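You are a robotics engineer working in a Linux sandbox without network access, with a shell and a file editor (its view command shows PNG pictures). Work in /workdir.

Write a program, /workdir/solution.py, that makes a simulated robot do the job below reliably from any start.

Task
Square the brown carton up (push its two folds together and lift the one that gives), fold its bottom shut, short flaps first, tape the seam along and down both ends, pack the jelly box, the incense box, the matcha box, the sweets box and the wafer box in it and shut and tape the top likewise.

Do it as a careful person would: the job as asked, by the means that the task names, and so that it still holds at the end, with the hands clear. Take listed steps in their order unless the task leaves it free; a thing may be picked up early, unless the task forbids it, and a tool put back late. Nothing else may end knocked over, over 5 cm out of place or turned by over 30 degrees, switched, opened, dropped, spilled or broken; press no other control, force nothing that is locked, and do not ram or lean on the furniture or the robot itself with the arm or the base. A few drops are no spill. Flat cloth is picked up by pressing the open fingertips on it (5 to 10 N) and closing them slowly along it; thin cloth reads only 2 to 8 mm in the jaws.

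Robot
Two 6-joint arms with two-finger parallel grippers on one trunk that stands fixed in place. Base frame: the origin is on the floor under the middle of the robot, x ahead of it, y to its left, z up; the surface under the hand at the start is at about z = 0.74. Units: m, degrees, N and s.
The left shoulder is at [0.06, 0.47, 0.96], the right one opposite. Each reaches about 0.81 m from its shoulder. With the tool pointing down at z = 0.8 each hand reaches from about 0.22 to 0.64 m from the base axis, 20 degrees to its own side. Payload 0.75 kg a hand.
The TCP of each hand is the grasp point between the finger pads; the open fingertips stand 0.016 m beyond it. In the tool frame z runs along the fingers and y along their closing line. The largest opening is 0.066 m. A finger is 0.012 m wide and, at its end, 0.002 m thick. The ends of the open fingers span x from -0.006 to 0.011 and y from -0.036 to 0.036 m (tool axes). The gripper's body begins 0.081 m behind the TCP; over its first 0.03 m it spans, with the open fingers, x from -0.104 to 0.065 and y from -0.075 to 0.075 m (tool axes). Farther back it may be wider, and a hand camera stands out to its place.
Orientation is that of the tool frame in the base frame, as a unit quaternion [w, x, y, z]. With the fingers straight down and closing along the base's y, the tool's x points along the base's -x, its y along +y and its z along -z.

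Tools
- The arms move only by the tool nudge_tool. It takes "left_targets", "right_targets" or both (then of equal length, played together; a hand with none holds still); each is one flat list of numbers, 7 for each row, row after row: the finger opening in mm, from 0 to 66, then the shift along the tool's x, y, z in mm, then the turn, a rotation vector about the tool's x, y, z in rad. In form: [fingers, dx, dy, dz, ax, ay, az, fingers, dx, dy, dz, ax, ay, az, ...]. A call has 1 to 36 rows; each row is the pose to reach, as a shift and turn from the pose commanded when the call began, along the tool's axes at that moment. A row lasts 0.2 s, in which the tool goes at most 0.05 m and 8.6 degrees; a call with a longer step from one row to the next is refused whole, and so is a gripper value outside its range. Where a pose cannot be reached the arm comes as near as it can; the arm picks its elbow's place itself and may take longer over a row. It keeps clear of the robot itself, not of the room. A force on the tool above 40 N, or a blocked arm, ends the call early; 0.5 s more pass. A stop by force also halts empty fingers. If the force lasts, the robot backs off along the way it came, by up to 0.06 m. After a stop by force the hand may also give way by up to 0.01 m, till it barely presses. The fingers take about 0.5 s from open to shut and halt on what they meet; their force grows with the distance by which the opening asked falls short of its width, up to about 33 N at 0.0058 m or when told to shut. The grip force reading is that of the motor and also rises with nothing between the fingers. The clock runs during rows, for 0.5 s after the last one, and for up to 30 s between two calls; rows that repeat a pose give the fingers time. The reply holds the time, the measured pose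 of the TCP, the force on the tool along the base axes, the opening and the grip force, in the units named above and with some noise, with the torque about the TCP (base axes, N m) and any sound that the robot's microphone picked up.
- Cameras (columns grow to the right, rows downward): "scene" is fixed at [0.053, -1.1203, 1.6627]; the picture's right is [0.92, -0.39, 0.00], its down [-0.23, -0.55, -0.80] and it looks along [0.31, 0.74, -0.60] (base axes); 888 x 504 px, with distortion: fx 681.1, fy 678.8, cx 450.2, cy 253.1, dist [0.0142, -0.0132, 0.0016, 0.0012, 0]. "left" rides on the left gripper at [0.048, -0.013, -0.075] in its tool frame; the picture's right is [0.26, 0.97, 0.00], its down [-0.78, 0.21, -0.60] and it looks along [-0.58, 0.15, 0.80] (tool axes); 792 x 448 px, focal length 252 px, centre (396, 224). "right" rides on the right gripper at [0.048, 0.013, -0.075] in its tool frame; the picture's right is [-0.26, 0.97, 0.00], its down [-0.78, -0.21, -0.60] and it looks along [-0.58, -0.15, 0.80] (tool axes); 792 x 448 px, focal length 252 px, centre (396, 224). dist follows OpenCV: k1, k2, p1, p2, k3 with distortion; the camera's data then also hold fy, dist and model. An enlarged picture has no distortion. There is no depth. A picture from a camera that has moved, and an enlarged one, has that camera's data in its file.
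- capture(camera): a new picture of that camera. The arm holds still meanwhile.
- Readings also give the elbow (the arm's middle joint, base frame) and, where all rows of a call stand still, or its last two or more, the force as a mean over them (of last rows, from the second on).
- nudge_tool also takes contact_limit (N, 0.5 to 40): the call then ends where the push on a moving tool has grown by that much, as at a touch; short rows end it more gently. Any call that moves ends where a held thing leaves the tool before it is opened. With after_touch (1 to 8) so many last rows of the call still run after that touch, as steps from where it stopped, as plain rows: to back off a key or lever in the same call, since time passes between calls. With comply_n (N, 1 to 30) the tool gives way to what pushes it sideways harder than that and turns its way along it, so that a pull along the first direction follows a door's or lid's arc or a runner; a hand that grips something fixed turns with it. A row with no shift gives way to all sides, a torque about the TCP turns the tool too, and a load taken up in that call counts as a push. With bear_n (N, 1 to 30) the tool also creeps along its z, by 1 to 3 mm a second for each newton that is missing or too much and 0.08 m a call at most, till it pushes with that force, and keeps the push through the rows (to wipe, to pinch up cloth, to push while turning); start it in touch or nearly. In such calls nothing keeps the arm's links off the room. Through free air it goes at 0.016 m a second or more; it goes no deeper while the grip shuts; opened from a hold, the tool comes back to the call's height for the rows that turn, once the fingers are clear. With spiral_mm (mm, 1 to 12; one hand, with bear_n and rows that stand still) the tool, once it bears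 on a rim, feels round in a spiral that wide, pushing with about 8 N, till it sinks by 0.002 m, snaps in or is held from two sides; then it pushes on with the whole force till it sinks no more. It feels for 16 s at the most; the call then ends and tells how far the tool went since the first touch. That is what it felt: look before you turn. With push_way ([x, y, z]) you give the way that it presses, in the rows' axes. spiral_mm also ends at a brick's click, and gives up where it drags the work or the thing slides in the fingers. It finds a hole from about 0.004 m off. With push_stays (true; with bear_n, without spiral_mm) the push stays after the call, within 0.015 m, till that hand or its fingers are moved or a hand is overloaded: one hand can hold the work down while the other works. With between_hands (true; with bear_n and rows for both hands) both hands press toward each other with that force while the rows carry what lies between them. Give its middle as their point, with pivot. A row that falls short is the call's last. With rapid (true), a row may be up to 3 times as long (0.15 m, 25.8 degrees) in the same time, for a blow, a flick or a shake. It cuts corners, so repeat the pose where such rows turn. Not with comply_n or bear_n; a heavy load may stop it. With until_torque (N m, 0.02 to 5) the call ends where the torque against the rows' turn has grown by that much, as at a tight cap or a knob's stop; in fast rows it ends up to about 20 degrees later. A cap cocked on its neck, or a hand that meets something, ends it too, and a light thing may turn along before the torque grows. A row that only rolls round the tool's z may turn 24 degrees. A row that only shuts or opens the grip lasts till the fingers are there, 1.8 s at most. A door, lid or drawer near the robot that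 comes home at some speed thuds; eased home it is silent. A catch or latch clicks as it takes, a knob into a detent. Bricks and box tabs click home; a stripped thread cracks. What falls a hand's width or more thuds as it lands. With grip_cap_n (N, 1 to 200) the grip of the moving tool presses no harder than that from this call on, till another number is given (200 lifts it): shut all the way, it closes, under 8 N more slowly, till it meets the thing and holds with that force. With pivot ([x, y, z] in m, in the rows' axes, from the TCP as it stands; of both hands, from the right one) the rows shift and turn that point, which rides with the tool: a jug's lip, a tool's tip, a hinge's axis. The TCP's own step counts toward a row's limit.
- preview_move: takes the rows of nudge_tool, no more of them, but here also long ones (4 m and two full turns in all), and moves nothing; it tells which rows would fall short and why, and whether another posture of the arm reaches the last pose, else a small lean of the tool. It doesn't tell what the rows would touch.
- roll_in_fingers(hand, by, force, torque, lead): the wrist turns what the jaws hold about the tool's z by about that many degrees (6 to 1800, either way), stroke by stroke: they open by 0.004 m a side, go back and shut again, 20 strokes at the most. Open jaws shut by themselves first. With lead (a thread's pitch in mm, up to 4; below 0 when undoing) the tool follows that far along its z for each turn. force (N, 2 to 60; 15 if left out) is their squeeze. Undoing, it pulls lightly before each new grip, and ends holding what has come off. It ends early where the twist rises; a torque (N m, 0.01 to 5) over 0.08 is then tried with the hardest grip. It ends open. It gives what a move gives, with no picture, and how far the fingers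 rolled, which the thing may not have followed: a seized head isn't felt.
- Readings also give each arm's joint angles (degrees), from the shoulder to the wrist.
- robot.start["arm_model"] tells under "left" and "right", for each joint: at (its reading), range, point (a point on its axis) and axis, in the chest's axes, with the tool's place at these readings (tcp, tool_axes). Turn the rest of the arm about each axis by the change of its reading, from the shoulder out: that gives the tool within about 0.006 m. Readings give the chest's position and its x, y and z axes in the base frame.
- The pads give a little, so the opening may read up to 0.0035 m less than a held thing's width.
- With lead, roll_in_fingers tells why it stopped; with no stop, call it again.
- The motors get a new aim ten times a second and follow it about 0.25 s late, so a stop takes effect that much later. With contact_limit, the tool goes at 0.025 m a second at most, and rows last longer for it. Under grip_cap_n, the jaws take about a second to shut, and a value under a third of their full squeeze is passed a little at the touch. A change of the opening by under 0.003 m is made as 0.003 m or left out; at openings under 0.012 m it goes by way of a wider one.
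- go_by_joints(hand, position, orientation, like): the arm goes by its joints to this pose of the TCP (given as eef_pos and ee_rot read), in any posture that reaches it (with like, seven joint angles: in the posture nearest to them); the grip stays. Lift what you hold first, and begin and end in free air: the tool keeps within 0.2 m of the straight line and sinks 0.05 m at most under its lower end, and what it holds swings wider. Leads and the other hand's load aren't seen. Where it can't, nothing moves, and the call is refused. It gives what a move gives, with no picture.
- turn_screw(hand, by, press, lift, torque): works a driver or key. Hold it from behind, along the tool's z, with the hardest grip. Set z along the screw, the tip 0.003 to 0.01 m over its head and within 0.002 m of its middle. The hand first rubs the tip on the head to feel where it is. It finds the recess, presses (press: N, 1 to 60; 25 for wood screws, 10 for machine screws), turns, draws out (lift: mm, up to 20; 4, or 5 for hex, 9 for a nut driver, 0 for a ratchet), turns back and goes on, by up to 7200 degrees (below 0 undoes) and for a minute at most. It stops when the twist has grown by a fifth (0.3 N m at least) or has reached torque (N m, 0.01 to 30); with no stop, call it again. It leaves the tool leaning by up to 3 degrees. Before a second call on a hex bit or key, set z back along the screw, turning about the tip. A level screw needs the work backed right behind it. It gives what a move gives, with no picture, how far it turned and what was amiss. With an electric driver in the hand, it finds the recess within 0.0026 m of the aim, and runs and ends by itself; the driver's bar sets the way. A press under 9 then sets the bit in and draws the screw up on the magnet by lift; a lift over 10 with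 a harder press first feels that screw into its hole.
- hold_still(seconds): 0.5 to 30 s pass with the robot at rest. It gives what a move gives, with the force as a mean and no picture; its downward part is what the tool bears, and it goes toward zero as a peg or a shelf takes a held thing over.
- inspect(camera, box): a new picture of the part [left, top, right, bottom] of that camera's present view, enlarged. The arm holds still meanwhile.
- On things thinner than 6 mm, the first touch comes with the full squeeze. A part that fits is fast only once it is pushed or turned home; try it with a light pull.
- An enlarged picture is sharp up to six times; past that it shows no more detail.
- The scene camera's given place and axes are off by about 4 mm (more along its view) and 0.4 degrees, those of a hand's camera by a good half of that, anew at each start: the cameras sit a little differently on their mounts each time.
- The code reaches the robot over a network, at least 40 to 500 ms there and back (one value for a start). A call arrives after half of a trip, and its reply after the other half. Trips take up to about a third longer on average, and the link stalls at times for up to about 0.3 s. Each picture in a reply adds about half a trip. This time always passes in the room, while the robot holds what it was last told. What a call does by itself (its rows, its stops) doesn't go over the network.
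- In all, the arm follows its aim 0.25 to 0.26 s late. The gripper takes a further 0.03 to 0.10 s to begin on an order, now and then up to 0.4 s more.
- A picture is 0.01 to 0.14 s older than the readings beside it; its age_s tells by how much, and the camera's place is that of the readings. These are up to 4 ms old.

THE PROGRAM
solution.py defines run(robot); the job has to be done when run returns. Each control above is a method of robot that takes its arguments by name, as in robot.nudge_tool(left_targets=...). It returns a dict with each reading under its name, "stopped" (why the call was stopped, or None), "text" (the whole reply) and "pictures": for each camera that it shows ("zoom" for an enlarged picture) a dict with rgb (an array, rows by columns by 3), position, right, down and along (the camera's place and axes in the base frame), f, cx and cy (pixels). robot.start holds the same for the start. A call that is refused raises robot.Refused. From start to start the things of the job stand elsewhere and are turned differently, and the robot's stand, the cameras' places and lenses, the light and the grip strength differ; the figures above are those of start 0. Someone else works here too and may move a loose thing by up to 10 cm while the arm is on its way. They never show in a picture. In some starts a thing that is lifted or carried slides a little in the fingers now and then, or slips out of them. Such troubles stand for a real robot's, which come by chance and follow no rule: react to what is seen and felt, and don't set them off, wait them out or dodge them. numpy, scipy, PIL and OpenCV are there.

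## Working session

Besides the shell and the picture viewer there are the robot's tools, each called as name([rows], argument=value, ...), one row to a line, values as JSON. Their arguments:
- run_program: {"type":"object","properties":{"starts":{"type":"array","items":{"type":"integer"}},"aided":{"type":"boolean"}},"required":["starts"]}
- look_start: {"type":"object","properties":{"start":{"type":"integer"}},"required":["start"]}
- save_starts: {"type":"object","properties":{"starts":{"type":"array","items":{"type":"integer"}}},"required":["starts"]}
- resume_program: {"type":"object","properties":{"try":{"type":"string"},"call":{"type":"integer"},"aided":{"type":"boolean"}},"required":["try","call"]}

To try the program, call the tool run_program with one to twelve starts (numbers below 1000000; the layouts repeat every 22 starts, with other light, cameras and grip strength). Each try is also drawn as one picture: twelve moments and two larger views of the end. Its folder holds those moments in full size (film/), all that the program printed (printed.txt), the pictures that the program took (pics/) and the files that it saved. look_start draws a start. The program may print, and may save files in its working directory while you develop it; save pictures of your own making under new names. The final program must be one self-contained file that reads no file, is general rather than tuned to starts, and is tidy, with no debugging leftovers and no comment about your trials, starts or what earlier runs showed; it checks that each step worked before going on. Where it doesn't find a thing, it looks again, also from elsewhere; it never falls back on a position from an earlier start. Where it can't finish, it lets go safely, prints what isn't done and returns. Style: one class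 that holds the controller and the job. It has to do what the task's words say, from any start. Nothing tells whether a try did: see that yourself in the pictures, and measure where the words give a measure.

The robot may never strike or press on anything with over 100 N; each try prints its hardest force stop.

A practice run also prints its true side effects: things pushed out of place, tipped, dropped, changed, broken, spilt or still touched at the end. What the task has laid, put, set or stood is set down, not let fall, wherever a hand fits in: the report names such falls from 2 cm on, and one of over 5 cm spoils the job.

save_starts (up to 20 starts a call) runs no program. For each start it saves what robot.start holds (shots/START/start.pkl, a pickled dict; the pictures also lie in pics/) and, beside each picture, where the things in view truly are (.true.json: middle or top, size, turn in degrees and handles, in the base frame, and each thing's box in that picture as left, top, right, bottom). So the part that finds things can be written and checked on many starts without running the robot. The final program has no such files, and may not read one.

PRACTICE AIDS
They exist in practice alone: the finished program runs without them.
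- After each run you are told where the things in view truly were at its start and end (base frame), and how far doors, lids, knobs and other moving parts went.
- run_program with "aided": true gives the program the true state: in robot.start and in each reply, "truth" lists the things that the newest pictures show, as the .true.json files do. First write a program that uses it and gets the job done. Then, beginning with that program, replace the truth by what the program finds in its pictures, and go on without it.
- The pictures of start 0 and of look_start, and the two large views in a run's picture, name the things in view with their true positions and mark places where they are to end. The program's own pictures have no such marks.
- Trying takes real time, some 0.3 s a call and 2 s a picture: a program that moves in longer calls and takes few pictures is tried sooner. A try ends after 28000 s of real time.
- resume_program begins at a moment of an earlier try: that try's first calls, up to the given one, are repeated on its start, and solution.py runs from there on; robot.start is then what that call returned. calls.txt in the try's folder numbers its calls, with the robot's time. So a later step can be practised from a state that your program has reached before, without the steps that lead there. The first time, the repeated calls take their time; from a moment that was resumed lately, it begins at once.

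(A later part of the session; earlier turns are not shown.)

run_program(starts=[0,1,2,4,7,8,9,11,12,13], aided=true)

```text
start 0: the program ran to its end; ended at 1896 s after 617 calls; force stops 0; side effects: none; picture: runs/102_start0/film.png
truly, at the start (base frame, m): brown carton middle [0.373, -0.259, 0.742], turned -17.0 degrees; jelly box middle [0.39, 0.201, 0.756], turned -97.0 degrees; brown carton inside top [0.36, -0.301, 0.818], turned -17.0 degrees; incense box middle [0.49, 0.07, 0.754], turned -10.0 degrees; matcha box middle [0.4, -0.028, 0.759], turned 94.0 degrees; sweets box middle [0.314, 0.076, 0.756], turned -152.0 degrees; wafer box middle [0.543, 0.2, 0.758], turned -148.0 degrees; brown carton front bottom flap middle [0.347, -0.344, 0.742], turned to 0.0 degrees (shut 90.0, open 0.0); brown carton left bottom flap middle [0.315, -0.33, 0.748], turned to 0.0 degrees (shut 90.0, open 0.0); brown carton back bottom flap middle [0.491, -0.386, 0.751], turned to 0.0 degrees (shut 90.0, open 0.0); brown carton left wall middle [0.339, -0.249, 0.748], turned to 2.0 degrees (shut 90.0, open 0.0); brown carton back wall middle [0.516, -0.301, 0.751], turned to 178.0 degrees (shut 90.0, open 0.0); brown carton right bottom flap middle [0.526, -0.393, 0.744], turned to -0.0 degrees (shut 90.0, open 0.0); red tape gun middle [0.445, -0.561, 0.769], turned 0.0 degrees; brown carton left top flap middle [0.363, -0.167, 0.748], turned to 0.0 degrees (shut 90.0, open 0.0); brown carton front top flap middle [0.398, -0.173, 0.742], turned to 0.0 degrees (shut 90.0, open 0.0)
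truly, at the end (base frame, m): brown carton middle [0.326, -0.23, 0.792], turned 144.0 degrees; red tape gun middle [0.443, -0.562, 0.769], turned 0.0 degrees; brown carton front top flap middle [0.349, -0.199, 0.844], turned to 88.4 degrees (shut 90.0, open 0.0); brown carton left top flap middle [0.428, -0.211, 0.839], turned to 90.0 degrees (shut 90.0, open 0.0); brown carton left wall middle [0.46, -0.232, 0.792], turned to 87.7 degrees (shut 90.0, open 0.0); brown carton back top flap middle [0.389, -0.133, 0.843], turned to 90.3 degrees (shut 90.0, open 0.0); brown carton right top flap middle [0.31, -0.122, 0.839], turned to 90.0 degrees (shut 90.0, open 0.0)
truly, parts that move: brown carton front bottom flap turns from 90 (shut) to 0 (open) degrees: 0 at the start, 0 to 90.3 on the way, 90 at the end; brown carton left bottom flap turns from 90 (shut) to 0 (open) degrees: 0 at the start, 0 to 131.5 on the way, 89.7 at the end; brown carton back bottom flap turns from 90 (shut) to 0 (open) degrees: 0 at the start, 0 to 90.3 on the way, 90 at the end; brown carton left wall turns from 90 (shut) to 0 (open) degrees: 2 at the start, 2 to 135 on the way, 87.7 at the end; brown carton back wall turns from 90 (shut) to 0 (open) degrees: 178 at the start, 45 to 178 on the way, 92.3 at the end; brown carton right bottom flap turns from 90 (shut) to 0 (open) degrees: -0 at the start, -0 to 131.1 on the way, 89.7 at the end; brown carton left top flap turns from 90 (shut) to 0 (open) degrees: 0 at the start, 0 to 126.6 on the way, 90 at the end; brown carton front top flap turns from 90 (shut) to 0 (open) degrees: 0 at the start, -59.1 to 90.5 on the way, 88.4 at the end
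The carton is packed and taped. | troubles 0 cpu 230

start 1: the program ran to its end; ended at 1759 s after 611 calls; force stops 0; side effects: none; picture: runs/102_start1/film.png
truly, at the start (base frame, m): jelly box middle [0.301, 0.047, 0.756], turned -133.0 degrees; brown carton inside top [0.488, -0.286, 0.818], turned -90.0 degrees; incense box middle [0.416, -0.061, 0.754], turned -78.0 degrees; matcha box middle [0.611, -0.101, 0.759], turned 85.0 degrees; sweets box middle [0.289, -0.074, 0.756], turned -9.0 degrees; wafer box middle [0.509, 0.037, 0.758], turned 106.0 degrees; brown carton back bottom flap middle [0.443, -0.436, 0.751], turned to 0.0 degrees (shut 90.0, open 0.0); brown carton back wall middle [0.532, -0.436, 0.751], turned to 178.0 degrees (shut 90.0, open 0.0); brown carton front bottom flap middle [0.444, -0.286, 0.742], turned to 0.0 degrees (shut 90.0, open 0.0); brown carton left bottom flap middle [0.448, -0.251, 0.748], turned to 0.0 degrees (shut 90.0, open 0.0); brown carton right bottom flap middle [0.447, -0.471, 0.744], turned to -0.0 degrees (shut 90.0, open 0.0); brown carton left wall middle [0.533, -0.251, 0.748], turned to 2.0 degrees (shut 90.0, open 0.0); brown carton right wall middle [0.532, -0.472, 0.744], turned to 2.0 degrees (shut 90.0, open 0.0); brown carton back top flap middle [0.621, -0.437, 0.751], turned to 0.0 degrees (shut 90.0, open 0.0); brown carton front top flap middle [0.622, -0.287, 0.742], turned to 0.0 degrees (shut 90.0, open 0.0); brown carton left top flap middle [0.618, -0.252, 0.748], turned to 0.0 degrees (shut 90.0, open 0.0)
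truly, at the end (base frame, m): brown carton middle [0.34, -0.197, 0.792], turned 141.0 degrees; brown carton front top flap middle [0.364, -0.167, 0.843], turned to 90.3 degrees (shut 90.0, open 0.0); brown carton left top flap middle [0.442, -0.182, 0.839], turned to 90.0 degrees (shut 90.0, open 0.0); red tape gun middle [0.481, -0.664, 0.769], turned -4.0 degrees; brown carton left wall middle [0.473, -0.204, 0.792], turned to 87.6 degrees (shut 90.0, open 0.0); brown carton back top flap middle [0.407, -0.103, 0.843], turned to 90.3 degrees (shut 90.0, open 0.0); brown carton right top flap middle [0.329, -0.088, 0.839], turned to 90.0 degrees (shut 90.0, open 0.0)
truly, parts that move: brown carton back bottom flap turns from 90 (shut) to 0 (open) degrees: 0 at the start, -1 to 90.7 on the way, 90 at the end; brown carton back wall turns from 90 (shut) to 0 (open) degrees: 178 at the start, 45 to 178 on the way, 92.4 at the end; brown carton front bottom flap turns from 90 (shut) to 0 (open) degrees: 0 at the start, 0 to 90.3 on the way, 90 at the end; brown carton left bottom flap turns from 90 (shut) to 0 (open) degrees: 0 at the start, -1.7 to 131.1 on the way, 89.7 at the end; brown carton right bottom flap turns from 90 (shut) to 0 (open) degrees: -0 at the start, -0.3 to 131.8 on the way, 89.7 at the end; brown carton left wall turns from 90 (shut) to 0 (open) degrees: 2 at the start, 2 to 135 on the way, 87.6 at the end; brown carton right wall turns from 90 (shut) to 0 (open) degrees: 2 at the start, 2 to 135 on the way, 87.6 at the end; brown carton back top flap turns from 90 (shut) to 0 (open) degrees: 0 at the start, -58.5 to 90.3 on the way, 90.3 at the end
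The carton is packed and taped. | troubles 0 cpu 242

start 2: the program ran to its end; ended at 1886 s after 602 calls; force stops 0; side effects: none; picture: runs/102_start2/film.png
truly, at the start (base frame, m): brown carton middle [0.406, -0.371, 0.742], turned -95.0 degrees; jelly box middle [0.28, -0.028, 0.756], turned -134.0 degrees; brown carton inside top [0.361, -0.367, 0.818], turned -95.0 degrees; incense box middle [0.587, -0.158, 0.754], turned -89.0 degrees; matcha box middle [0.398, -0.061, 0.759], turned 103.0 degrees; sweets box middle [0.378, 0.094, 0.756], turned 37.0 degrees; wafer box middle [0.319, -0.172, 0.758], turned -79.0 degrees; brown carton front bottom flap middle [0.317, -0.363, 0.742], turned to 0.0 degrees (shut 90.0, open 0.0); brown carton left bottom flap middle [0.324, -0.329, 0.748], turned to 0.0 degrees (shut 90.0, open 0.0); brown carton left wall middle [0.408, -0.336, 0.748], turned to 2.0 degrees (shut 90.0, open 0.0); brown carton back bottom flap middle [0.305, -0.513, 0.751], turned to 0.0 degrees (shut 90.0, open 0.0); brown carton back wall middle [0.394, -0.52, 0.751], turned to 178.0 degrees (shut 90.0, open 0.0); brown carton right bottom flap middle [0.306, -0.548, 0.744], turned to -0.0 degrees (shut 90.0, open 0.0); brown carton right wall middle [0.391, -0.555, 0.744], turned to 2.0 degrees (shut 90.0, open 0.0); brown carton front top flap middle [0.494, -0.378, 0.742], turned to 0.0 degrees (shut 90.0, open 0.0); brown carton left top flap middle [0.493, -0.342, 0.748], turned to 0.0 degrees (shut 90.0, open 0.0)
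truly, at the end (base frame, m): brown carton middle [0.339, -0.195, 0.792], turned 142.0 degrees; brown carton front top flap middle [0.363, -0.164, 0.843], turned to 90.2 degrees (shut 90.0, open 0.0); brown carton left top flap middle [0.441, -0.179, 0.839], turned to 90.0 degrees (shut 90.0, open 0.0); red tape gun middle [0.356, -0.736, 0.769], turned -11.0 degrees; brown carton left wall middle [0.472, -0.201, 0.792], turned to 87.6 degrees (shut 90.0, open 0.0); brown carton back top flap middle [0.406, -0.1, 0.843], turned to 90.3 degrees (shut 90.0, open 0.0); brown carton right top flap middle [0.327, -0.086, 0.839], turned to 90.0 degrees (shut 90.0, open 0.0); brown carton front bottom flap middle [0.363, -0.164, 0.742], turned to 90.0 degrees (shut 90.0, open 0.0)
truly, parts that move: brown carton front bottom flap turns from 90 (shut) to 0 (open) degrees: 0 at the start, 0 to 90.3 on the way, 90 at the end; brown carton left bottom flap turns from 90 (shut) to 0 (open) degrees: 0 at the start, 0 to 132 on the way, 89.7 at the end; brown carton left wall turns from 90 (shut) to 0 (open) degrees: 2 at the start, 2 to 135 on the way, 87.6 at the end; brown carton back bottom flap turns from 90 (shut) to 0 (open) degrees: 0 at the start, -0.8 to 90.6 on the way, 90 at the end; brown carton back wall turns from 90 (shut) to 0 (open) degrees: 178 at the start, 45 to 178 on the way, 92.4 at the end; brown carton right bottom flap turns from 90 (shut) to 0 (open) degrees: -0 at the start, -0 to 131.9 on the way, 89.7 at the end; brown carton right wall turns from 90 (shut) to 0 (open) degrees: 2 at the start, 2 to 135 on the way, 87.6 at the end; brown carton front top flap turns from 90 (shut) to 0 (open) degrees: 0 at the start, -58.5 to 90.5 on the way, 90.2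 at the end
The carton is packed and taped. | troubles 0 cpu 223

start 4: the program ran to its end; ended at 2677 s after 835 calls; force stops 0; side effects: none; picture: runs/102_start4/film.png
truly, at the start (base frame, m): brown carton middle [0.395, -0.304, 0.742], turned -76.0 degrees; jelly box middle [0.384, -0.029, 0.756], turned -133.0 degrees; brown carton inside top [0.352, -0.315, 0.818], turned -76.0 degrees; incense box middle [0.355, 0.124, 0.754], turned 8.0 degrees; matcha box middle [0.636, -0.069, 0.759], turned -66.0 degrees; sweets box middle [0.496, -0.035, 0.756], turned -56.0 degrees; wafer box middle [0.605, 0.129, 0.758], turned 1.0 degrees; brown carton left wall middle [0.386, -0.27, 0.748], turned to 2.0 degrees (shut 90.0, open 0.0); brown carton front top flap middle [0.481, -0.282, 0.742], turned to 0.0 degrees (shut 90.0, open 0.0); brown carton left top flap middle [0.469, -0.249, 0.748], turned to 0.0 degrees (shut 90.0, open 0.0); brown carton back wall middle [0.432, -0.449, 0.751], turned to 178.0 degrees (shut 90.0, open 0.0); brown carton back top flap middle [0.518, -0.427, 0.751], turned to 0.0 degrees (shut 90.0, open 0.0); brown carton front bottom flap middle [0.309, -0.326, 0.742], turned to 0.0 degrees (shut 90.0, open 0.0); brown carton left bottom flap middle [0.304, -0.291, 0.748], turned to 0.0 degrees (shut 90.0, open 0.0); brown carton right wall middle [0.441, -0.483, 0.744], turned to 2.0 degrees (shut 90.0, open 0.0); brown carton back bottom flap middle [0.346, -0.471, 0.751], turned to 0.0 degrees (shut 90.0, open 0.0)
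truly, at the end (base frame, m): brown carton middle [0.329, -0.19, 0.792], turned 139.0 degrees; brown carton front top flap middle [0.354, -0.161, 0.844], turned to 88.9 degrees (shut 90.0, open 0.0); brown carton left top flap middle [0.432, -0.18, 0.839], turned to 90.0 degrees (shut 90.0, open 0.0); brown carton left wall middle [0.462, -0.204, 0.792], turned to 87.6 degrees (shut 90.0, open 0.0); red tape gun middle [0.544, -0.677, 0.786], turned -14.0 degrees; brown carton back top flap middle [0.4, -0.099, 0.843], turned to 90.3 degrees (shut 90.0, open 0.0); brown carton right top flap middle [0.323, -0.081, 0.839], turned to 90.0 degrees (shut 90.0, open 0.0)
truly, parts that move: brown carton left wall turns from 90 (shut) to 0 (open) degrees: 2 at the start, 2 to 135 on the way, 87.6 at the end; brown carton front top flap turns from 90 (shut) to 0 (open) degrees: 0 at the start, -61 to 90.5 on the way, 88.9 at the end; brown carton left top flap turns from 90 (shut) to 0 (open) degrees: 0 at the start, 0 to 131.5 on the way, 90 at the end; brown carton back wall turns from 90 (shut) to 0 (open) degrees: 178 at the start, 45 to 178 on the way, 92.4 at the end; brown carton back top flap turns from 90 (shut) to 0 (open) degrees: 0 at the start, -58.2 to 90.3 on the way, 90.3 at the end; brown carton front bottom flap turns from 90 (shut) to 0 (open) degrees: 0 at the start, 0 to 90.3 on the way, 90 at the end; brown carton left bottom flap turns from 90 (shut) to 0 (open) degrees: 0 at the start, 0 to 131.9 on the way, 89.7 at the end; brown carton right wall turns from 90 (shut) to 0 (open) degrees: 2 at the start, 2 to 135 on the way, 87.6 at the end
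Not done: taping the top | troubles 13 cpu 304

start 7: the program ran to its end; ended at 2061 s after 703 calls; force stops 0; side effects: none; picture: runs/102_start7/film.png
truly, at the start (base frame, m): brown carton middle [0.448, -0.273, 0.742], turned -87.0 degrees; jelly box middle [0.257, -0.044, 0.756], turned -90.0 degrees; brown carton inside top [0.404, -0.275, 0.818], turned -87.0 degrees; incense box middle [0.347, -0.028, 0.754], turned -35.0 degrees; matcha box middle [0.596, -0.064, 0.759], turned -1.0 degrees; sweets box middle [0.427, 0.126, 0.756], turned 114.0 degrees; wafer box middle [0.563, 0.106, 0.758], turned 0.0 degrees; brown carton back bottom flap middle [0.367, -0.427, 0.751], turned to 0.0 degrees (shut 90.0, open 0.0); brown carton back wall middle [0.456, -0.422, 0.751], turned to 178.0 degrees (shut 90.0, open 0.0); brown carton right bottom flap middle [0.373, -0.462, 0.744], turned to -0.0 degrees (shut 90.0, open 0.0); brown carton front bottom flap middle [0.36, -0.277, 0.742], turned to 0.0 degrees (shut 90.0, open 0.0); brown carton left bottom flap middle [0.362, -0.242, 0.748], turned to 0.0 degrees (shut 90.0, open 0.0); brown carton right wall middle [0.458, -0.458, 0.744], turned to 2.0 degrees (shut 90.0, open 0.0); brown carton left wall middle [0.446, -0.237, 0.748], turned to 2.0 degrees (shut 90.0, open 0.0); brown carton back top flap middle [0.544, -0.418, 0.751], turned to 0.0 degrees (shut 90.0, open 0.0); brown carton right top flap middle [0.542, -0.453, 0.744], turned to -0.0 degrees (shut 90.0, open 0.0)
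truly, at the end (base frame, m): brown carton middle [0.349, -0.229, 0.792], turned 151.0 degrees; brown carton front top flap middle [0.367, -0.196, 0.844], turned to 89.2 degrees (shut 90.0, open 0.0); brown carton left top flap middle [0.449, -0.198, 0.839], turned to 90.0 degrees (shut 90.0, open 0.0); brown carton left wall middle [0.483, -0.216, 0.792], turned to 89.2 degrees (shut 90.0, open 0.0); brown carton right top flap middle [0.321, -0.125, 0.839], turned to 90.0 degrees (shut 90.0, open 0.0); brown carton back top flap middle [0.403, -0.128, 0.843], turned to 90.3 degrees (shut 90.0, open 0.0); brown carton front bottom flap middle [0.367, -0.196, 0.742], turned to 90.0 degrees (shut 90.0, open 0.0); red tape gun middle [0.535, -0.671, 0.769], turned -12.0 degrees
truly, parts that move: brown carton back bottom flap turns from 90 (shut) to 0 (open) degrees: 0 at the start, -0.7 to 90.5 on the way, 90 at the end; brown carton back wall turns from 90 (shut) to 0 (open) degrees: 178 at the start, 45 to 178 on the way, 90.8 at the end; brown carton right bottom flap turns from 90 (shut) to 0 (open) degrees: -0 at the start, -0 to 131.9 on the way, 89.7 at the end; brown carton front bottom flap turns from 90 (shut) to 0 (open) degrees: 0 at the start, -0.1 to 90.3 on the way, 90 at the end; brown carton left bottom flap turns from 90 (shut) to 0 (open) degrees: 0 at the start, 0 to 132.1 on the way, 89.7 at the end; brown carton right wall turns from 90 (shut) to 0 (open) degrees: 2 at the start, 2 to 135 on the way, 89.2 at the end; brown carton left wall turns from 90 (shut) to 0 (open) degrees: 2 at the start, 2 to 135 on the way, 89.2 at the end; brown carton back top flap turns from 90 (shut) to 0 (open) degrees: 0 at the start, -61 to 90.3 on the way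, 90.3 at the end
The carton is packed and taped. | troubles 0 cpu 266

start 8: the program ran to its end; ended at 1805 s after 588 calls; force stops 0; side effects: none; picture: runs/102_start8/film.png
truly, at the start (base frame, m): brown carton middle [0.426, -0.128, 0.742], turned -98.0 degrees; jelly box middle [0.347, 0.07, 0.756], turned -83.0 degrees; brown carton inside top [0.382, -0.122, 0.818], turned -98.0 degrees; incense box middle [0.429, 0.1, 0.754], turned -92.0 degrees; matcha box middle [0.618, 0.038, 0.759], turned 87.0 degrees; sweets box middle [0.495, 0.241, 0.756], turned -131.0 degrees; wafer box middle [0.618, 0.15, 0.758], turned 24.0 degrees; brown carton left bottom flap middle [0.347, -0.081, 0.748], turned to 0.0 degrees (shut 90.0, open 0.0); brown carton front bottom flap middle [0.338, -0.116, 0.742], turned to 0.0 degrees (shut 90.0, open 0.0); brown carton left wall middle [0.431, -0.094, 0.748], turned to 2.0 degrees (shut 90.0, open 0.0); brown carton back bottom flap middle [0.316, -0.264, 0.751], turned to 0.0 degrees (shut 90.0, open 0.0); brown carton back wall middle [0.404, -0.277, 0.751], turned to 178.0 degrees (shut 90.0, open 0.0); brown carton right bottom flap middle [0.315, -0.299, 0.744], turned to -0.0 degrees (shut 90.0, open 0.0); brown carton left top flap middle [0.515, -0.106, 0.748], turned to 0.0 degrees (shut 90.0, open 0.0); brown carton front top flap middle [0.514, -0.141, 0.742], turned to 0.0 degrees (shut 90.0, open 0.0); brown carton right wall middle [0.399, -0.312, 0.744], turned to 2.0 degrees (shut 90.0, open 0.0)
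truly, at the end (base frame, m): brown carton middle [0.347, -0.228, 0.792], turned 145.0 degrees; brown carton front top flap middle [0.369, -0.197, 0.844], turned to 88.2 degrees (shut 90.0, open 0.0); red tape gun middle [0.493, -0.532, 0.769], turned 6.0 degrees; brown carton left top flap middle [0.448, -0.207, 0.839], turned to 90.0 degrees (shut 90.0, open 0.0); brown carton left wall middle [0.48, -0.228, 0.792], turned to 87.6 degrees (shut 90.0, open 0.0); brown carton right top flap middle [0.329, -0.12, 0.839], turned to 90.0 degrees (shut 90.0, open 0.0); brown carton back top flap middle [0.408, -0.13, 0.843], turned to 90.3 degrees (shut 90.0, open 0.0)
truly, parts that move: brown carton left bottom flap turns from 90 (shut) to 0 (open) degrees: 0 at the start, 0 to 132.1 on the way, 89.7 at the end; brown carton front bottom flap turns from 90 (shut) to 0 (open) degrees: 0 at the start, 0 to 90.3 on the way, 90 at the end; brown carton left wall turns from 90 (shut) to 0 (open) degrees: 2 at the start, 2 to 135 on the way, 87.6 at the end; brown carton back bottom flap turns from 90 (shut) to 0 (open) degrees: 0 at the start, -1 to 90.5 on the way, 90 at the end; brown carton back wall turns from 90 (shut) to 0 (open) degrees: 178 at the start, 45 to 178 on the way, 92.4 at the end; brown carton right bottom flap turns from 90 (shut) to 0 (open) degrees: -0 at the start, -0 to 131.7 on the way, 89.7 at the end; brown carton left top flap turns from 90 (shut) to 0 (open) degrees: 0 at the start, 0 to 131.8 on the way, 90 at the end; brown carton front top flap turns from 90 (shut) to 0 (open) degrees: 0 at the start, -62.1 to 90.5 on the way, 88.2 at the end
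The carton is packed and taped. | troubles 0 cpu 226

start 9: the program ran to its end; ended at 2554 s after 902 calls; force stops 0; side effects: none; picture: runs/102_start9/film.png
truly, at the start (base frame, m): brown carton middle [0.46, -0.246, 0.742], turned -61.0 degrees; jelly box middle [0.475, 0.129, 0.756], turned -37.0 degrees; brown carton inside top [0.421, -0.268, 0.818], turned -61.0 degrees; incense box middle [0.437, -0.024, 0.754], turned 25.0 degrees; matcha box middle [0.622, -0.152, 0.759], turned 122.0 degrees; sweets box middle [0.339, 0.096, 0.756], turned 9.0 degrees; wafer box middle [0.628, 0.107, 0.758], turned -67.0 degrees; brown carton left bottom flap middle [0.369, -0.257, 0.748], turned to 0.0 degrees (shut 90.0, open 0.0); brown carton front bottom flap middle [0.383, -0.289, 0.742], turned to 0.0 degrees (shut 90.0, open 0.0); brown carton left wall middle [0.443, -0.216, 0.748], turned to 2.0 degrees (shut 90.0, open 0.0); brown carton left top flap middle [0.518, -0.175, 0.748], turned to 0.0 degrees (shut 90.0, open 0.0); brown carton front top flap middle [0.538, -0.203, 0.742], turned to 0.0 degrees (shut 90.0, open 0.0); brown carton back bottom flap middle [0.455, -0.42, 0.751], turned to 0.0 degrees (shut 90.0, open 0.0); brown carton back wall middle [0.533, -0.378, 0.751], turned to 178.0 degrees (shut 90.0, open 0.0); brown carton right bottom flap middle [0.476, -0.449, 0.744], turned to -0.0 degrees (shut 90.0, open 0.0); brown carton right wall middle [0.55, -0.408, 0.744], turned to 2.0 degrees (shut 90.0, open 0.0)
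truly, at the end (base frame, m): brown carton middle [0.351, -0.228, 0.792], turned 154.0 degrees; red tape gun middle [0.375, -0.276, 0.782], turned 163.0 degrees; brown carton front top flap middle [0.368, -0.194, 0.844], turned to 88.7 degrees (shut 90.0, open 0.0); brown carton left top flap middle [0.448, -0.191, 0.839], turned to 90.0 degrees (shut 90.0, open 0.0); brown carton right top flap middle [0.317, -0.124, 0.839], turned to 90.0 degrees (shut 90.0, open 0.0); brown carton left wall middle [0.483, -0.206, 0.792], turned to 87.6 degrees (shut 90.0, open 0.0); brown carton back top flap middle [0.396, -0.121, 0.843], turned to 90.3 degrees (shut 90.0, open 0.0)
truly, parts that move: brown carton left bottom flap turns from 90 (shut) to 0 (open) degrees: 0 at the start, 0 to 132.1 on the way, 89.7 at the end; brown carton front bottom flap turns from 90 (shut) to 0 (open) degrees: 0 at the start, 0 to 90.3 on the way, 90 at the end; brown carton left wall turns from 90 (shut) to 0 (open) degrees: 2 at the start, 2 to 135 on the way, 87.6 at the end; brown carton left top flap turns from 90 (shut) to 0 (open) degrees: 0 at the start, 0 to 132.1 on the way, 90 at the end; brown carton front top flap turns from 90 (shut) to 0 (open) degrees: 0 at the start, -61.9 to 90.6 on the way, 88.7 at the end; brown carton back bottom flap turns from 90 (shut) to 0 (open) degrees: 0 at the start, -0.7 to 90.5 on the way, 90 at the end; brown carton back wall turns from 90 (shut) to 0 (open) degrees: 178 at the start, 45 to 178 on the way, 92.4 at the end; brown carton right bottom flap turns from 90 (shut) to 0 (open) degrees: -0 at the start, -0 to 131.6 on the way, 89.7 at the end
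Not done: taping the top | troubles 13 cpu 318

start 11: the program ran to its end; ended at 1818 s after 555 calls; force stops 0; side effects: none; picture: runs/102_start11/film.png
truly, at the start (base frame, m): brown carton middle [0.427, -0.265, 0.742], turned -119.0 degrees; jelly box middle [0.452, 0.065, 0.756], turned -69.0 degrees; brown carton inside top [0.388, -0.244, 0.818], turned -119.0 degrees; incense box middle [0.584, -0.092, 0.754], turned 100.0 degrees; matcha box middle [0.448, -0.056, 0.759], turned 149.0 degrees; sweets box middle [0.304, 0.088, 0.756], turned -114.0 degrees; wafer box middle [0.284, -0.019, 0.758], turned 15.0 degrees; brown carton back wall middle [0.354, -0.396, 0.751], turned to 178.0 degrees (shut 90.0, open 0.0); brown carton back top flap middle [0.431, -0.439, 0.751], turned to 0.0 degrees (shut 90.0, open 0.0); brown carton left wall middle [0.444, -0.235, 0.748], turned to 2.0 degrees (shut 90.0, open 0.0); brown carton back bottom flap middle [0.276, -0.353, 0.751], turned to 0.0 degrees (shut 90.0, open 0.0); brown carton right wall middle [0.337, -0.427, 0.744], turned to 2.0 degrees (shut 90.0, open 0.0); brown carton front top flap middle [0.504, -0.309, 0.742], turned to 0.0 degrees (shut 90.0, open 0.0); brown carton left top flap middle [0.518, -0.276, 0.748], turned to 0.0 degrees (shut 90.0, open 0.0); brown carton right top flap middle [0.411, -0.468, 0.744], turned to -0.0 degrees (shut 90.0, open 0.0); brown carton front bottom flap middle [0.349, -0.222, 0.742], turned to 0.0 degrees (shut 90.0, open 0.0)
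truly, at the end (base frame, m): jelly box middle [0.369, 0.215, 0.756], turned 90.0 degrees; brown carton inside top [0.388, -0.244, 0.818], turned -119.0 degrees; incense box middle [0.506, 0.211, 0.754], turned -90.0 degrees; sweets box middle [0.301, 0.211, 0.756], turned -90.0 degrees; wafer box middle [0.284, -0.019, 0.758], turned 15.0 degrees; brown carton right wall middle [0.337, -0.427, 0.744], turned to 2.0 degrees (shut 90.0, open 0.0); brown carton back wall middle [0.354, -0.396, 0.751], turned to 178.0 degrees (shut 90.0, open 0.0); brown carton right bottom flap middle [0.263, -0.385, 0.744], turned to -0.0 degrees (shut 90.0, open 0.0); brown carton back bottom flap middle [0.276, -0.353, 0.751], turned to 0.0 degrees (shut 90.0, open 0.0); brown carton right top flap middle [0.411, -0.468, 0.744], turned to -0.0 degrees (shut 90.0, open 0.0); brown carton back top flap middle [0.431, -0.439, 0.751], turned to 0.0 degrees (shut 90.0, open 0.0); red tape gun middle [0.417, -0.667, 0.769], turned 14.0 degrees; brown carton front bottom flap middle [0.349, -0.222, 0.742], turned to 0.0 degrees (shut 90.0, open 0.0); brown carton front top flap middle [0.504, -0.309, 0.742], turned to 0.0 degrees (shut 90.0, open 0.0); brown carton left wall middle [0.444, -0.235, 0.748], turned to 2.0 degrees (shut 90.0, open 0.0); brown carton left bottom flap middle [0.37, -0.193, 0.748], turned to 0.0 degrees (shut 90.0, open 0.0)
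truly, parts that move: brown carton back wall turns from 90 (shut) to 0 (open) degrees: 178 at the start, 178 to 178 on the way, 178 at the end; brown carton back top flap turns from 90 (shut) to 0 (open) degrees: 0 at the start, 0 to 0 on the way, 0 at the end; brown carton left wall turns from 90 (shut) to 0 (open) degrees: 2 at the start, 2 to 2 on the way, 2 at the end; brown carton back bottom flap turns from 90 (shut) to 0 (open) degrees: 0 at the start, 0 to 0 on the way, 0 at the end; brown carton right wall turns from 90 (shut) to 0 (open) degrees: 2 at the start, 2 to 2 on the way, 2 at the end; brown carton front top flap turns from 90 (shut) to 0 (open) degrees: 0 at the start, 0 to 0 on the way, 0 at the end; brown carton left top flap turns from 90 (shut) to 0 (open) degrees: 0 at the start, 0 to 0 on the way, 0 at the end; brown carton right top flap turns from 90 (shut) to 0 (open) degrees: -0 at the start, -0 to -0 on the way, -0 at the end
Not done: setting the boxes aside, squaring the carton up, folding the bottom shut, taping the bottom, turning the carton over, packing the boxes, fol | troubles 3 cpu 117

start 12: the program ran to its end; ended at 1838 s after 637 calls; force stops 0; side effects: none; picture: runs/102_start12/film.png
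truly, at the start (base frame, m): brown carton middle [0.458, -0.192, 0.742], turned -92.0 degrees; jelly box middle [0.417, 0.186, 0.756], turned -50.0 degrees; brown carton inside top [0.413, -0.191, 0.818], turned -92.0 degrees; incense box middle [0.368, 0.019, 0.754], turned -76.0 degrees; matcha box middle [0.46, 0.045, 0.759], turned -43.0 degrees; sweets box middle [0.553, -0.03, 0.756], turned -88.0 degrees; wafer box middle [0.563, 0.191, 0.758], turned 15.0 degrees; brown carton back wall middle [0.452, -0.342, 0.751], turned to 178.0 degrees (shut 90.0, open 0.0); brown carton back bottom flap middle [0.363, -0.339, 0.751], turned to 0.0 degrees (shut 90.0, open 0.0); brown carton back top flap middle [0.541, -0.345, 0.751], turned to 0.0 degrees (shut 90.0, open 0.0); brown carton right wall middle [0.451, -0.377, 0.744], turned to 2.0 degrees (shut 90.0, open 0.0); brown carton left wall middle [0.459, -0.157, 0.748], turned to 2.0 degrees (shut 90.0, open 0.0); brown carton front bottom flap middle [0.369, -0.189, 0.742], turned to 0.0 degrees (shut 90.0, open 0.0); brown carton front top flap middle [0.547, -0.196, 0.742], turned to 0.0 degrees (shut 90.0, open 0.0); brown carton right bottom flap middle [0.366, -0.374, 0.744], turned to -0.0 degrees (shut 90.0, open 0.0); brown carton left bottom flap middle [0.374, -0.154, 0.748], turned to 0.0 degrees (shut 90.0, open 0.0)
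truly, at the end (base frame, m): brown carton middle [0.337, -0.195, 0.792], turned 141.0 degrees; red tape gun middle [0.473, -0.579, 0.769], turned 20.0 degrees; brown carton front top flap middle [0.361, -0.166, 0.843], turned to 90.3 degrees (shut 90.0, open 0.0); brown carton left top flap middle [0.44, -0.181, 0.839], turned to 90.0 degrees (shut 90.0, open 0.0); brown carton left wall middle [0.47, -0.203, 0.792], turned to 87.6 degrees (shut 90.0, open 0.0); brown carton back top flap middle [0.405, -0.102, 0.843], turned to 90.3 degrees (shut 90.0, open 0.0); brown carton right top flap middle [0.327, -0.086, 0.839], turned to 90.0 degrees (shut 90.0, open 0.0)
truly, parts that move: brown carton back wall turns from 90 (shut) to 0 (open) degrees: 178 at the start, 45 to 178 on the way, 92.4 at the end; brown carton back bottom flap turns from 90 (shut) to 0 (open) degrees: 0 at the start, -0.7 to 90.5 on the way, 90 at the end; brown carton back top flap turns from 90 (shut) to 0 (open) degrees: 0 at the start, -57.9 to 90.3 on the way, 90.3 at the end; brown carton right wall turns from 90 (shut) to 0 (open) degrees: 2 at the start, 2 to 135 on the way, 87.6 at the end; brown carton left wall turns from 90 (shut) to 0 (open) degrees: 2 at the start, 2 to 135 on the way, 87.6 at the end; brown carton front bottom flap turns from 90 (shut) to 0 (open) degrees: 0 at the start, 0 to 90.3 on the way, 90 at the end; brown carton front top flap turns from 90 (shut) to 0 (open) degrees: 0 at the start, -59.5 to 90.5 on the way, 90.3 at the end; brown carton right bottom flap turns from 90 (shut) to 0 (open) degrees: -0 at the start, -0 to 132 on the way, 89.7 at the end
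The carton is packed and taped. | troubles 0 cpu 231

start 13: the program ran to its end; ended at 1992 s after 660 calls; force stops 0; side effects: none; picture: runs/102_start13/film.png
truly, at the start (base frame, m): brown carton middle [0.449, -0.159, 0.742], turned -80.0 degrees; jelly box middle [0.337, 0.113, 0.756], turned 77.0 degrees; brown carton inside top [0.405, -0.167, 0.818], turned -80.0 degrees; incense box middle [0.508, 0.117, 0.754], turned 34.0 degrees; matcha box middle [0.62, -0.046, 0.759], turned -27.0 degrees; sweets box middle [0.473, 0.242, 0.756], turned 141.0 degrees; wafer box middle [0.676, 0.133, 0.758], turned -119.0 degrees; brown carton left bottom flap middle [0.359, -0.139, 0.748], turned to 0.0 degrees (shut 90.0, open 0.0); brown carton front bottom flap middle [0.361, -0.174, 0.742], turned to 0.0 degrees (shut 90.0, open 0.0); brown carton left wall middle [0.443, -0.125, 0.748], turned to 2.0 degrees (shut 90.0, open 0.0); brown carton left top flap middle [0.527, -0.11, 0.748], turned to 0.0 degrees (shut 90.0, open 0.0); brown carton back bottom flap middle [0.386, -0.322, 0.751], turned to 0.0 degrees (shut 90.0, open 0.0); brown carton front top flap middle [0.536, -0.144, 0.742], turned to 0.0 degrees (shut 90.0, open 0.0); brown carton back wall middle [0.474, -0.307, 0.751], turned to 178.0 degrees (shut 90.0, open 0.0); brown carton right bottom flap middle [0.396, -0.356, 0.744], turned to -0.0 degrees (shut 90.0, open 0.0); brown carton right wall middle [0.48, -0.342, 0.744], turned to 2.0 degrees (shut 90.0, open 0.0)
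truly, at the end (base frame, m): brown carton middle [0.341, -0.224, 0.792], turned 139.0 degrees; brown carton front top flap middle [0.366, -0.195, 0.844], turned to 88.2 degrees (shut 90.0, open 0.0); brown carton left top flap middle [0.444, -0.214, 0.839], turned to 89.8 degrees (shut 90.0, open 0.0); brown carton left wall middle [0.473, -0.238, 0.792], turned to 87.6 degrees (shut 90.0, open 0.0); brown carton back top flap middle [0.412, -0.133, 0.843], turned to 90.1 degrees (shut 90.0, open 0.0); brown carton right top flap middle [0.335, -0.114, 0.839], turned to 89.8 degrees (shut 90.0, open 0.0)
truly, parts that move: brown carton left bottom flap turns from 90 (shut) to 0 (open) degrees: 0 at the start, 0 to 131.5 on the way, 89.7 at the end; brown carton front bottom flap turns from 90 (shut) to 0 (open) degrees: 0 at the start, -1.4 to 90.3 on the way, 90 at the end; brown carton left wall turns from 90 (shut) to 0 (open) degrees: 2 at the start, 2 to 135 on the way, 87.6 at the end; brown carton left top flap turns from 90 (shut) to 0 (open) degrees: 0 at the start, 0 to 127.3 on the way, 89.8 at the end; brown carton back bottom flap turns from 90 (shut) to 0 (open) degrees: 0 at the start, -0.6 to 90.6 on the way, 90 at the end; brown carton front top flap turns from 90 (shut) to 0 (open) degrees: 0 at the start, -59.4 to 90.5 on the way, 88.2 at the end; brown carton back wall turns from 90 (shut) to 0 (open) degrees: 178 at the start, 45 to 178 on the way, 92.4 at the end; brown carton right bottom flap turns from 90 (shut) to 0 (open) degrees: -0 at the start, -0 to 131.7 on the way, 89.7 at the end
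The carton is packed and taped. | troubles 0 cpu 246
```

```bash
cd /workdir; for k in 4 9; do echo == $k; sed -n '/shut2 call/,$p' runs/102_start$k/log.txt | cut -c1-170 | head -50; done
```

```text
== 4
[shut2 call 589 t=1941]
#599 true 384,-141,-41,92,53,89,53,89 err -0,-1,-0,0,2,1,-1,1 score 147  
#610 see_held_gun H -17,-0,-31 th 37.5 a 0.4 o 21.6 est -16,0,-34 37.1
#615 see_held_gun H -14,2,-26 th 35.7 a 0.3 o 21.6 est -13,0,-27 35.2
   !617 heard: rip, snap, rip
#617 roll_tape start rsr
#618 roll_tape first end rrr
#622 roll_tape seam rrrrrrrrr
   !623 heard: rip, rip, snap, rip
#623 roll_tape second end rrsr
#624 roll_tape finish r
   !625 heard: snap
#627 see_held_gun H -11,-3,-27 th 33.6 a -5.8 o 22.7 est -12,-0,4 39.4
#634 put_gun_back at 402,-650,10 true 401,-650,769,10.0 tilt 0
#639 find_gun at 402,-649,10 true 401,-650,769,10.0 tilt 0
   low score 66
#643 true 377,-137,-42,92,89,90,90,90 err 0,-0,0,0,-1,-2,-2,-2 score 66 taped 
#653 see_held_gun H -17,0,-31 th 37.5 a 1.0 o 21.6 est -16,0,-32 37.7
#658 see_held_gun H -16,1,-30 th 37.5 a 0.2 o 21.6 est -16,0,-32 37.4
   !660 heard: rip, snap, rip
#660 roll_tape start rsr
#661 roll_tape first end rrrr
#665 roll_tape seam rrrrrrr
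#666 roll_tape second end rr
   !667 heard: snap, rip
#667 roll_tape finish sr
   !668 heard: snap
#670 see_held_gun H -16,-3,-31 th 36.9 a -4.0 o 22.4 est -14,0,-25 36.7
   !672 heard: thud
   !672 stopped in row 11 (right hand): the held thing left the tool; the commanded pose is now the measured one
     q -38,10,130,89,38,56 F-2,2,1
#672 put_gun_back RAISED a move was cut short: stopped in row 11 (right hand): the held thing left the tool; the commanded pose is now the measured one
Trouble: a move was cut short: stopped in row 11 (right hand): the held thing left the tool; the commanded pose is now the measured one
#688 find_gun RAISED the tape gun was not found
Trouble: the tape gun was not found
#702 find_gun RAISED the tape gun was not found
Trouble: the tape gun was not found
#716 find_gun RAISED the tape gun was not found
Trouble: the tape gun was not found
#730 find_gun RAISED the tape gun was not found
Trouble: the tape gun was not found
#744 find_gun RAISED the tape gun was not found
Trouble: the tape gun was not found
Trouble: the tape gun could not be put back
#760 find_gun RAISED the tape gun was not found
Trouble: the tape gun was not found
#774 find_gun RAISED the tape gun was not found
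Trouble: the tape gun was not found
#788 find_gun RAISED the tape gun was not found
Trouble: the tape gun was not found
== 9
[shut2 call 610 t=1760]
#620 true 379,-173,-32,92,53,89,52,89 err 5,2,-0,-0,-0,-1,-0,2 score 174  
#630 see_held_gun H -19,1,-35 th 37.7 a 0.7 o 21.7 est -16,0,-31 37.6
#635 see_held_gun H -14,5,-33 th 37.9 a -0.0 o 21.7 est -16,0,-31 37.5
   !637 heard: rip, snap, rip
#637 roll_tape start rsr
#638 roll_tape first end rrr
#642 roll_tape seam rrrrrrrr
   !643 heard: rip, rip, snap, rip
#643 roll_tape second end rrsr
#644 roll_tape finish r
   !645 heard: snap
#647 see_held_gun H -12,1,-32 th 38.5 a -2.7 o 22.2 est -12,-0,-13 39.0
#654 put_gun_back at 381,-632,5 true 375,-633,769,5.0 tilt 0
#659 true 371,-169,-34,92,88,90,90,90 err 5,2,1,-0,-0,-2,-2,-2 score 103 taped 
#670 see_held_gun H -18,0,-35 th 38.6 a 0.1 o 21.7 est -15,0,-32 38.5
#676 see_held_gun H -13,5,-33 th 39.2 a 1.1 o 21.7 est -16,0,-31 38.7
   !678 heard: rip, snap, rip
#678 roll_tape start rsr
#679 roll_tape first end rrrr
#683 roll_tape seam rrrrrrr
#684 roll_tape second end 
#685 roll_tape finish 
   !686 heard: snap
#688 see_held_gun H -13,1,-32 th 38.9 a -3.2 o 22.5 est -13,-0,-21 37.5
#695 put_gun_back at 388,-630,4 true 382,-631,769,4.0 tilt 0
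#699 true 370,-161,-33,92,89,90,90,90 err 6,1,0,-1,-1,-2,-2,-2 score 101 taped 
   low score 87
#711 true 379,-174,-32,92,89,90,90,90 err 5,2,1,-1,-1,-2,-2,-2 score 87 taped 
#721 see_held_gun H -19,1,-35 th 38.0 a 0.5 o 21.7 est -15,0,-32 37.3
#726 see_held_gun H -15,4,-33 th 37.9 a -0.1 o 21.7 est -16,0,-31 37.1
   !728 heard: rip, snap, rip
#728 roll_tape start rsr
#729 roll_tape first end rrrr
#733 roll_tape seam rrrrrrr
   !734 heard: rip, snap, rip
#734 roll_tape second end rsr
#735 roll_tape finish 
   !736 heard: snap
#738 see_held_gun H -14,1,-31 th 38.1 a -3.1 o 22.5 est -14,-0,-17 36.7
   !739 stopped in row 21 (right hand): the arm was blocked; the commanded pose is now the measured one
     q 42,-5,119,-4,86,18 F4,-4,-0
#739 put_gun_back RAISED a move was cut short: stopped in row 21 (right hand): the arm was blocked; the commanded pose is now the measured one
Trouble: a move was cut short: stopped in row 21 (right hand): the arm was blocked; the commanded pose is now the measured one
   !741 stopped in row 8 (right hand): the arm was blocked; the commanded pose is now the measured one
     q 27,-10,118,10,77,11 F10,-4,1
   !742 stopped in row 4 (right hand): the force on the tool changed by as much as was asked; the commanded pose now lies on the row's line, as far along as the tool got
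     q 26,-10,118,8,75,9 F11,-1,-0
#757 find_gun RAISED the tape gun was not found
Trouble: the tape gun was not found
```

```bash
cd /workdir && cat src/h_tape.py
```

```text
    # ------------------------------------------------------------ taping

    def gun_way(self, place, grip=GUN_GRIP):
        """The way down to the gun at a place, a little askew where the wrist needs it."""
        ways = []
        for roll, flatter in itertools.product((0, 4, -4, 8, -8), (0, 10, 20)):
            tool = place @ grip @ pose((0, 0, 0), about_z(roll))
            ways.append([shifted(tool, height * Z) @ pose((0, 0, 0), about_y(flatter * height / 0.13))
                         for height in (0.13, 0.05, 0)])
        return self.best_way('right', ways, WIDE, 'gun')

    def handy_place(self, place):
        """The place nearest to this one at which the hand can come down behind the lying gun."""
        others, yaw = self.obstacles('gun'), bearing(place[:, 0])
        options = [level(*place[:2, 3] + (dx, dy), turned, place[2, 3])
                   for dx in (0, 0.02, 0.04, 0.06, 0.09, -0.04) for dy in (0, -0.04, -0.1)
                   for turned in (yaw, yaw + 10, 5)]
        for option in sorted(options, key=lambda option: steps(place, option, 0.002, 1)):
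            if (self.is_open('right', self.gun_way(option), WIDE, ['gun']) and (
                    steps(place, option, 0.002, 1) == 1
                    or distance(outline_points(placed(option, GUN + GUN_NOSE), 3), others) > 0.01)):
                return option
        return place

    def note_gun(self, place):
        self.gun = place
        self.things['gun'] = placed(place, GUN + GUN_NOSE)

    def slide_gun(self, goal):
        """Pinch the gun's handle from above, and slide it over the table."""
        ways = []
        for facing, tilt in itertools.product((X, -X), (0, 15, -15)):
            grip = tips_at(vec(0.035, 0, -0.012), leaning(facing, tilt))
            tools = [place @ grip for place in (self.gun, *between(self.gun, goal, 4))]
            ways.append([shifted(tools[0], 0.08 * Z), *tools, shifted(tools[-1], 0.08 * Z)])
        way = self.best_way('right', ways, 0.05, 'gun')
        self.enter({'right': way}, 0.05)
        self.move('right', way[1], speed=0.08)
        self.grip('right', 0, grip_cap_n=200)
        self.move('right', *way[2:-1], speed=0.05, turn=20, hold=1)
        self.note_gun(goal)
        self.grip('right', 0.05)
        self.move('right', way[-1])

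    def take_gun(self):
        """Grip the gun's handle so that its rear comes to bear on the palm, and lift it."""
        self.go_home('left')
        if 'gun' not in self.things:
            self.find_gun()
        if steps(self.gun, self.handy_place(self.gun), 0.002, 1) > 1:
            self.find_gun()
            self.borrow_gun()
            self.slide_gun(self.handy_place(self.gun))
        way, planned = self.gun_way(self.gun), self.gun
        self.enter({'right': way}, WIDE)
        for station in way[1:]:
            if not self.spot_gun([self.picture('right')], self.gun, 0.024, 10):
                del self.things['gun']
            if 'gun' not in self.things or steps(planned, self.gun, 0.012, 4) > 1:
                raise RuntimeError('the tape gun is not where it was')
            self.move('right', self.gun @ inverse(planned) @ station, speed=0.08, hold=1)
        self.borrow_gun()
        self.grip('right', 0, grip_cap_n=200)
        self.wait(1)
        del self.things['gun']
        self.note_held_gun(GUN_IN_HAND)
        self.arms['right'].origin = self.aim('right')
        self.check_gun()
        self.move('right', *way[1::-1], speed=0.06)
        self.see_held_gun()

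    def borrow_gun(self):
        """Note where the gun belongs, which is a new place only if someone else has moved it."""
        if not self.gun_out and (self.gun_home is None or steps(self.gun_home, self.gun, 0.035, 20) > 1):
            self.gun_home = self.gun
        self.gun_out = True

    def note_held_gun(self, values):
        self.gun_in_hand = held_gun(values)
        self.arms['right'].load = placed(self.gun_in_hand, GUN + GUN_NOSE)

    def has_gun(self):
        return len(self.arms['right'].load) > 1 and 0.012 < self.read_opening('right') < 0.028

    def check_gun(self):
        if not self.has_gun():
            raise RuntimeError('the tape gun is not in the fingers')

    def see_held_gun(self):
        """Measure how the gun sits in the fingers."""
        self.check_gun()
        view, tool = self.picture('right'), self.tool('right')
        fits = [fit(lambda values: placed(tool @ held_gun(values), GUN[::-1]),
                    GUN_IN_HAND + np.r_[slide * held_gun(GUN_IN_HAND)[:3, 0], pitch],
                    (0.004, 0.0015, 0.004, 3), [view], windows=(0.008, 0.005, 0.003, 0.002))
                for slide in (0, -0.006, 0.006, -0.012, 0.012) for pitch in (0, 4, -4)]
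        best = max(fits, key=lambda found: found.share - 0.004 * norm(
            (found.values - GUN_IN_HAND) * (1000, 1000, 1000, 1)))
        if best.share > 0.6:
            self.note_held_gun(best.values * (1, 0, 1, 1))

    def put_gun_back(self):
        place = self.handy_place(self.gun_home)
        way = self.gun_way(place, inverse(self.gun_in_hand))
        self.enter({'right': way})
        self.move('right', way[1])
        self.check_gun()
        self.move('right', shifted(way[2], 0.002 * Z), speed=0.05, hold=1)
        self.arms['right'].load = []
        self.note_gun(place)
        self.grip('right', 0.05)
        self.move('right', *way[1::-1])
        if not self.spot_gun([self.picture('right')], place, 0.024, 10):
            self.find_gun()

    def stow_gun(self):
        """Put the gun back where it lay, picking it up again if it has slipped."""
        for _ in range(6):
            if not self.gun_out:
                return
            try:
                if self.has_gun():
                    self.put_gun_back()
                else:
                    self.find_gun()
                    if steps(self.gun, self.gun_home, 0.13, 180) > 1:
                        self.take_gun()
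                        continue
                    if steps(self.gun, self.gun_home, 0.025, 15) > 1:
                        self.slide_gun(self.gun_home)
                        continue
                self.gun_out = steps(self.gun, self.gun_home, 0.025, 15) > 1
            except RuntimeError as trouble:
                self.recover(trouble)
        if self.gun_out:
            raise TimeoutError('the tape gun could not be put back')

    def tape_way(self, carton, *stages):
        """The right hand's poses for these stages of the roller's path."""
        grip = pose(-ROLLER) @ inverse(self.gun_in_hand)
        return [carton @ pose(vec(along, 0, above) / 1000 + (LONG_HINGE + BOARD) * Z,
                              about_y(dip) @ axes(-Y, X)) @ grip
                for stage in stages for along, above, dip in TAPE_PATH[stage]]

    @staticmethod
    def holding_way(carton):
        """The left hand's way: astride of the seam to keep it shut, then beside it."""
        top = LONG_HINGE + BOARD
        astride = [tips_at(vec(-0.05, 0, top + above), leaning(-X, 35)) for above in (0.07, -0.012, 0.04)]
        beside = [tips_at(vec(-0.04, 0.056, top + above), leaning(heading(131), 40))
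                  for above in (0.03, -0.018)]
        return [carton @ tool for tool in astride + beside] + [
            carton @ shifted(beside[0], 0.06 * Z + 0.05 * heading(131))]

    def taping_place(self):
        """A place for the carton at which both hands can follow their ways."""
        def ease(place):
            carton = level(*place, self.height)
            way = self.tape_way(carton, *TAPE_PATH)
            least, joints = self.entry('right', way)
            if joints is None:
                return -9
            gun = outline_points([p for tool in way for p in placed(tool @ self.gun_in_hand, GUN + GUN_NOSE)])
            return min(least, self.entry('left', self.holding_way(carton))[0],
                       distance(gun, self.obstacles('carton')) * 500, 8)
        return max((vec(x, y, yaw) for yaw in (-40, -32) for x in (0.385, 0.405)
                    for y in (-0.14, -0.12, -0.17)), key=ease)

    def roll_tape(self, stage):
        """Take the roller through a stage, and give the sounds that the tape made."""
        self.sounds = []
        self.move('right', *self.tape_way(self.carton, stage), speed=0.03, turn=12)
        return self.sounds

    def run_gun(self):
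        """Run the gun up one end, along the seam and down the other end, and part the tape."""
        self.take_gun()
        holding = self.holding_way(self.carton)
        self.enter({'right': self.tape_way(self.carton, *TAPE_PATH)})
        self.enter({'left': holding}, WIDE)
        self.move('left', holding[1], speed=0.05)
        self.see_held_gun()
        self.move('right', *self.tape_way(self.carton, 'approach'))
        self.roll_tape('start')
        heard = [self.roll_tape('first end')]
        self.move('left', holding[2])
        self.arms['left'].opening = 0
        self.move('left', *holding[3:5], speed=0.08)
        heard += [self.roll_tape('seam'), self.roll_tape('second end')]
        self.one_strip = all('rip' in sounds and 'snap' not in sounds for sounds in heard)
        self.roll_tape('finish')
        self.move('right', *self.tape_way(self.carton, 'leave'), speed=0.06, turn=20)
        self.expect(near=88, far=88, left=88, right=88)
        self.move('left', holding[5])
        self.see_held_gun()

    def lay_tape(self):
        self.shut_end()
        self.gun_in_hand = held_gun(GUN_IN_HAND)
        self.bring_carton(self.taping_place())
        try:
            self.run_gun()
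        except RuntimeError as trouble:
            self.recover(trouble)
        self.stow_gun()

    def tail_length(self, hand):
        """How far the tape runs down the end that faces this hand."""
        out = SIDE[hand] * self.carton[:3, 0]
        view = self.look(hand, self.carton[:3, 3] + out * LENGTH / 2,
                         bearing(-out) - 30 * (hand == 'right'), 38, 0.3, 0.6)
        depths = np.arange(0.016, 0.08, 0.004)
        contrasts = np.fmax.reduce([tape_contrasts([view], self.carton, np.array(
            [(SIDE[hand] * 0.114, across, LONG_HINGE + BOARD - depth) for depth in depths]))[0]
            for across in (-0.012, 0, 0.012)])
        return 0.014 + 0.004 * np.sum(contrasts > 0.15)

    def tape_end(self):
        """Tape the upper end, and again if no single strip runs from one end down the other."""
        for _ in range(3):
            self.taped = self.one_strip = False
            self.persist('tape the seam', self.lay_tape, lambda: self.taped, 5)
            if self.one_strip and min(map(self.tail_length, HANDS)) > 0.03:
                return
        print('The tape may not reach far enough down one end.')
```

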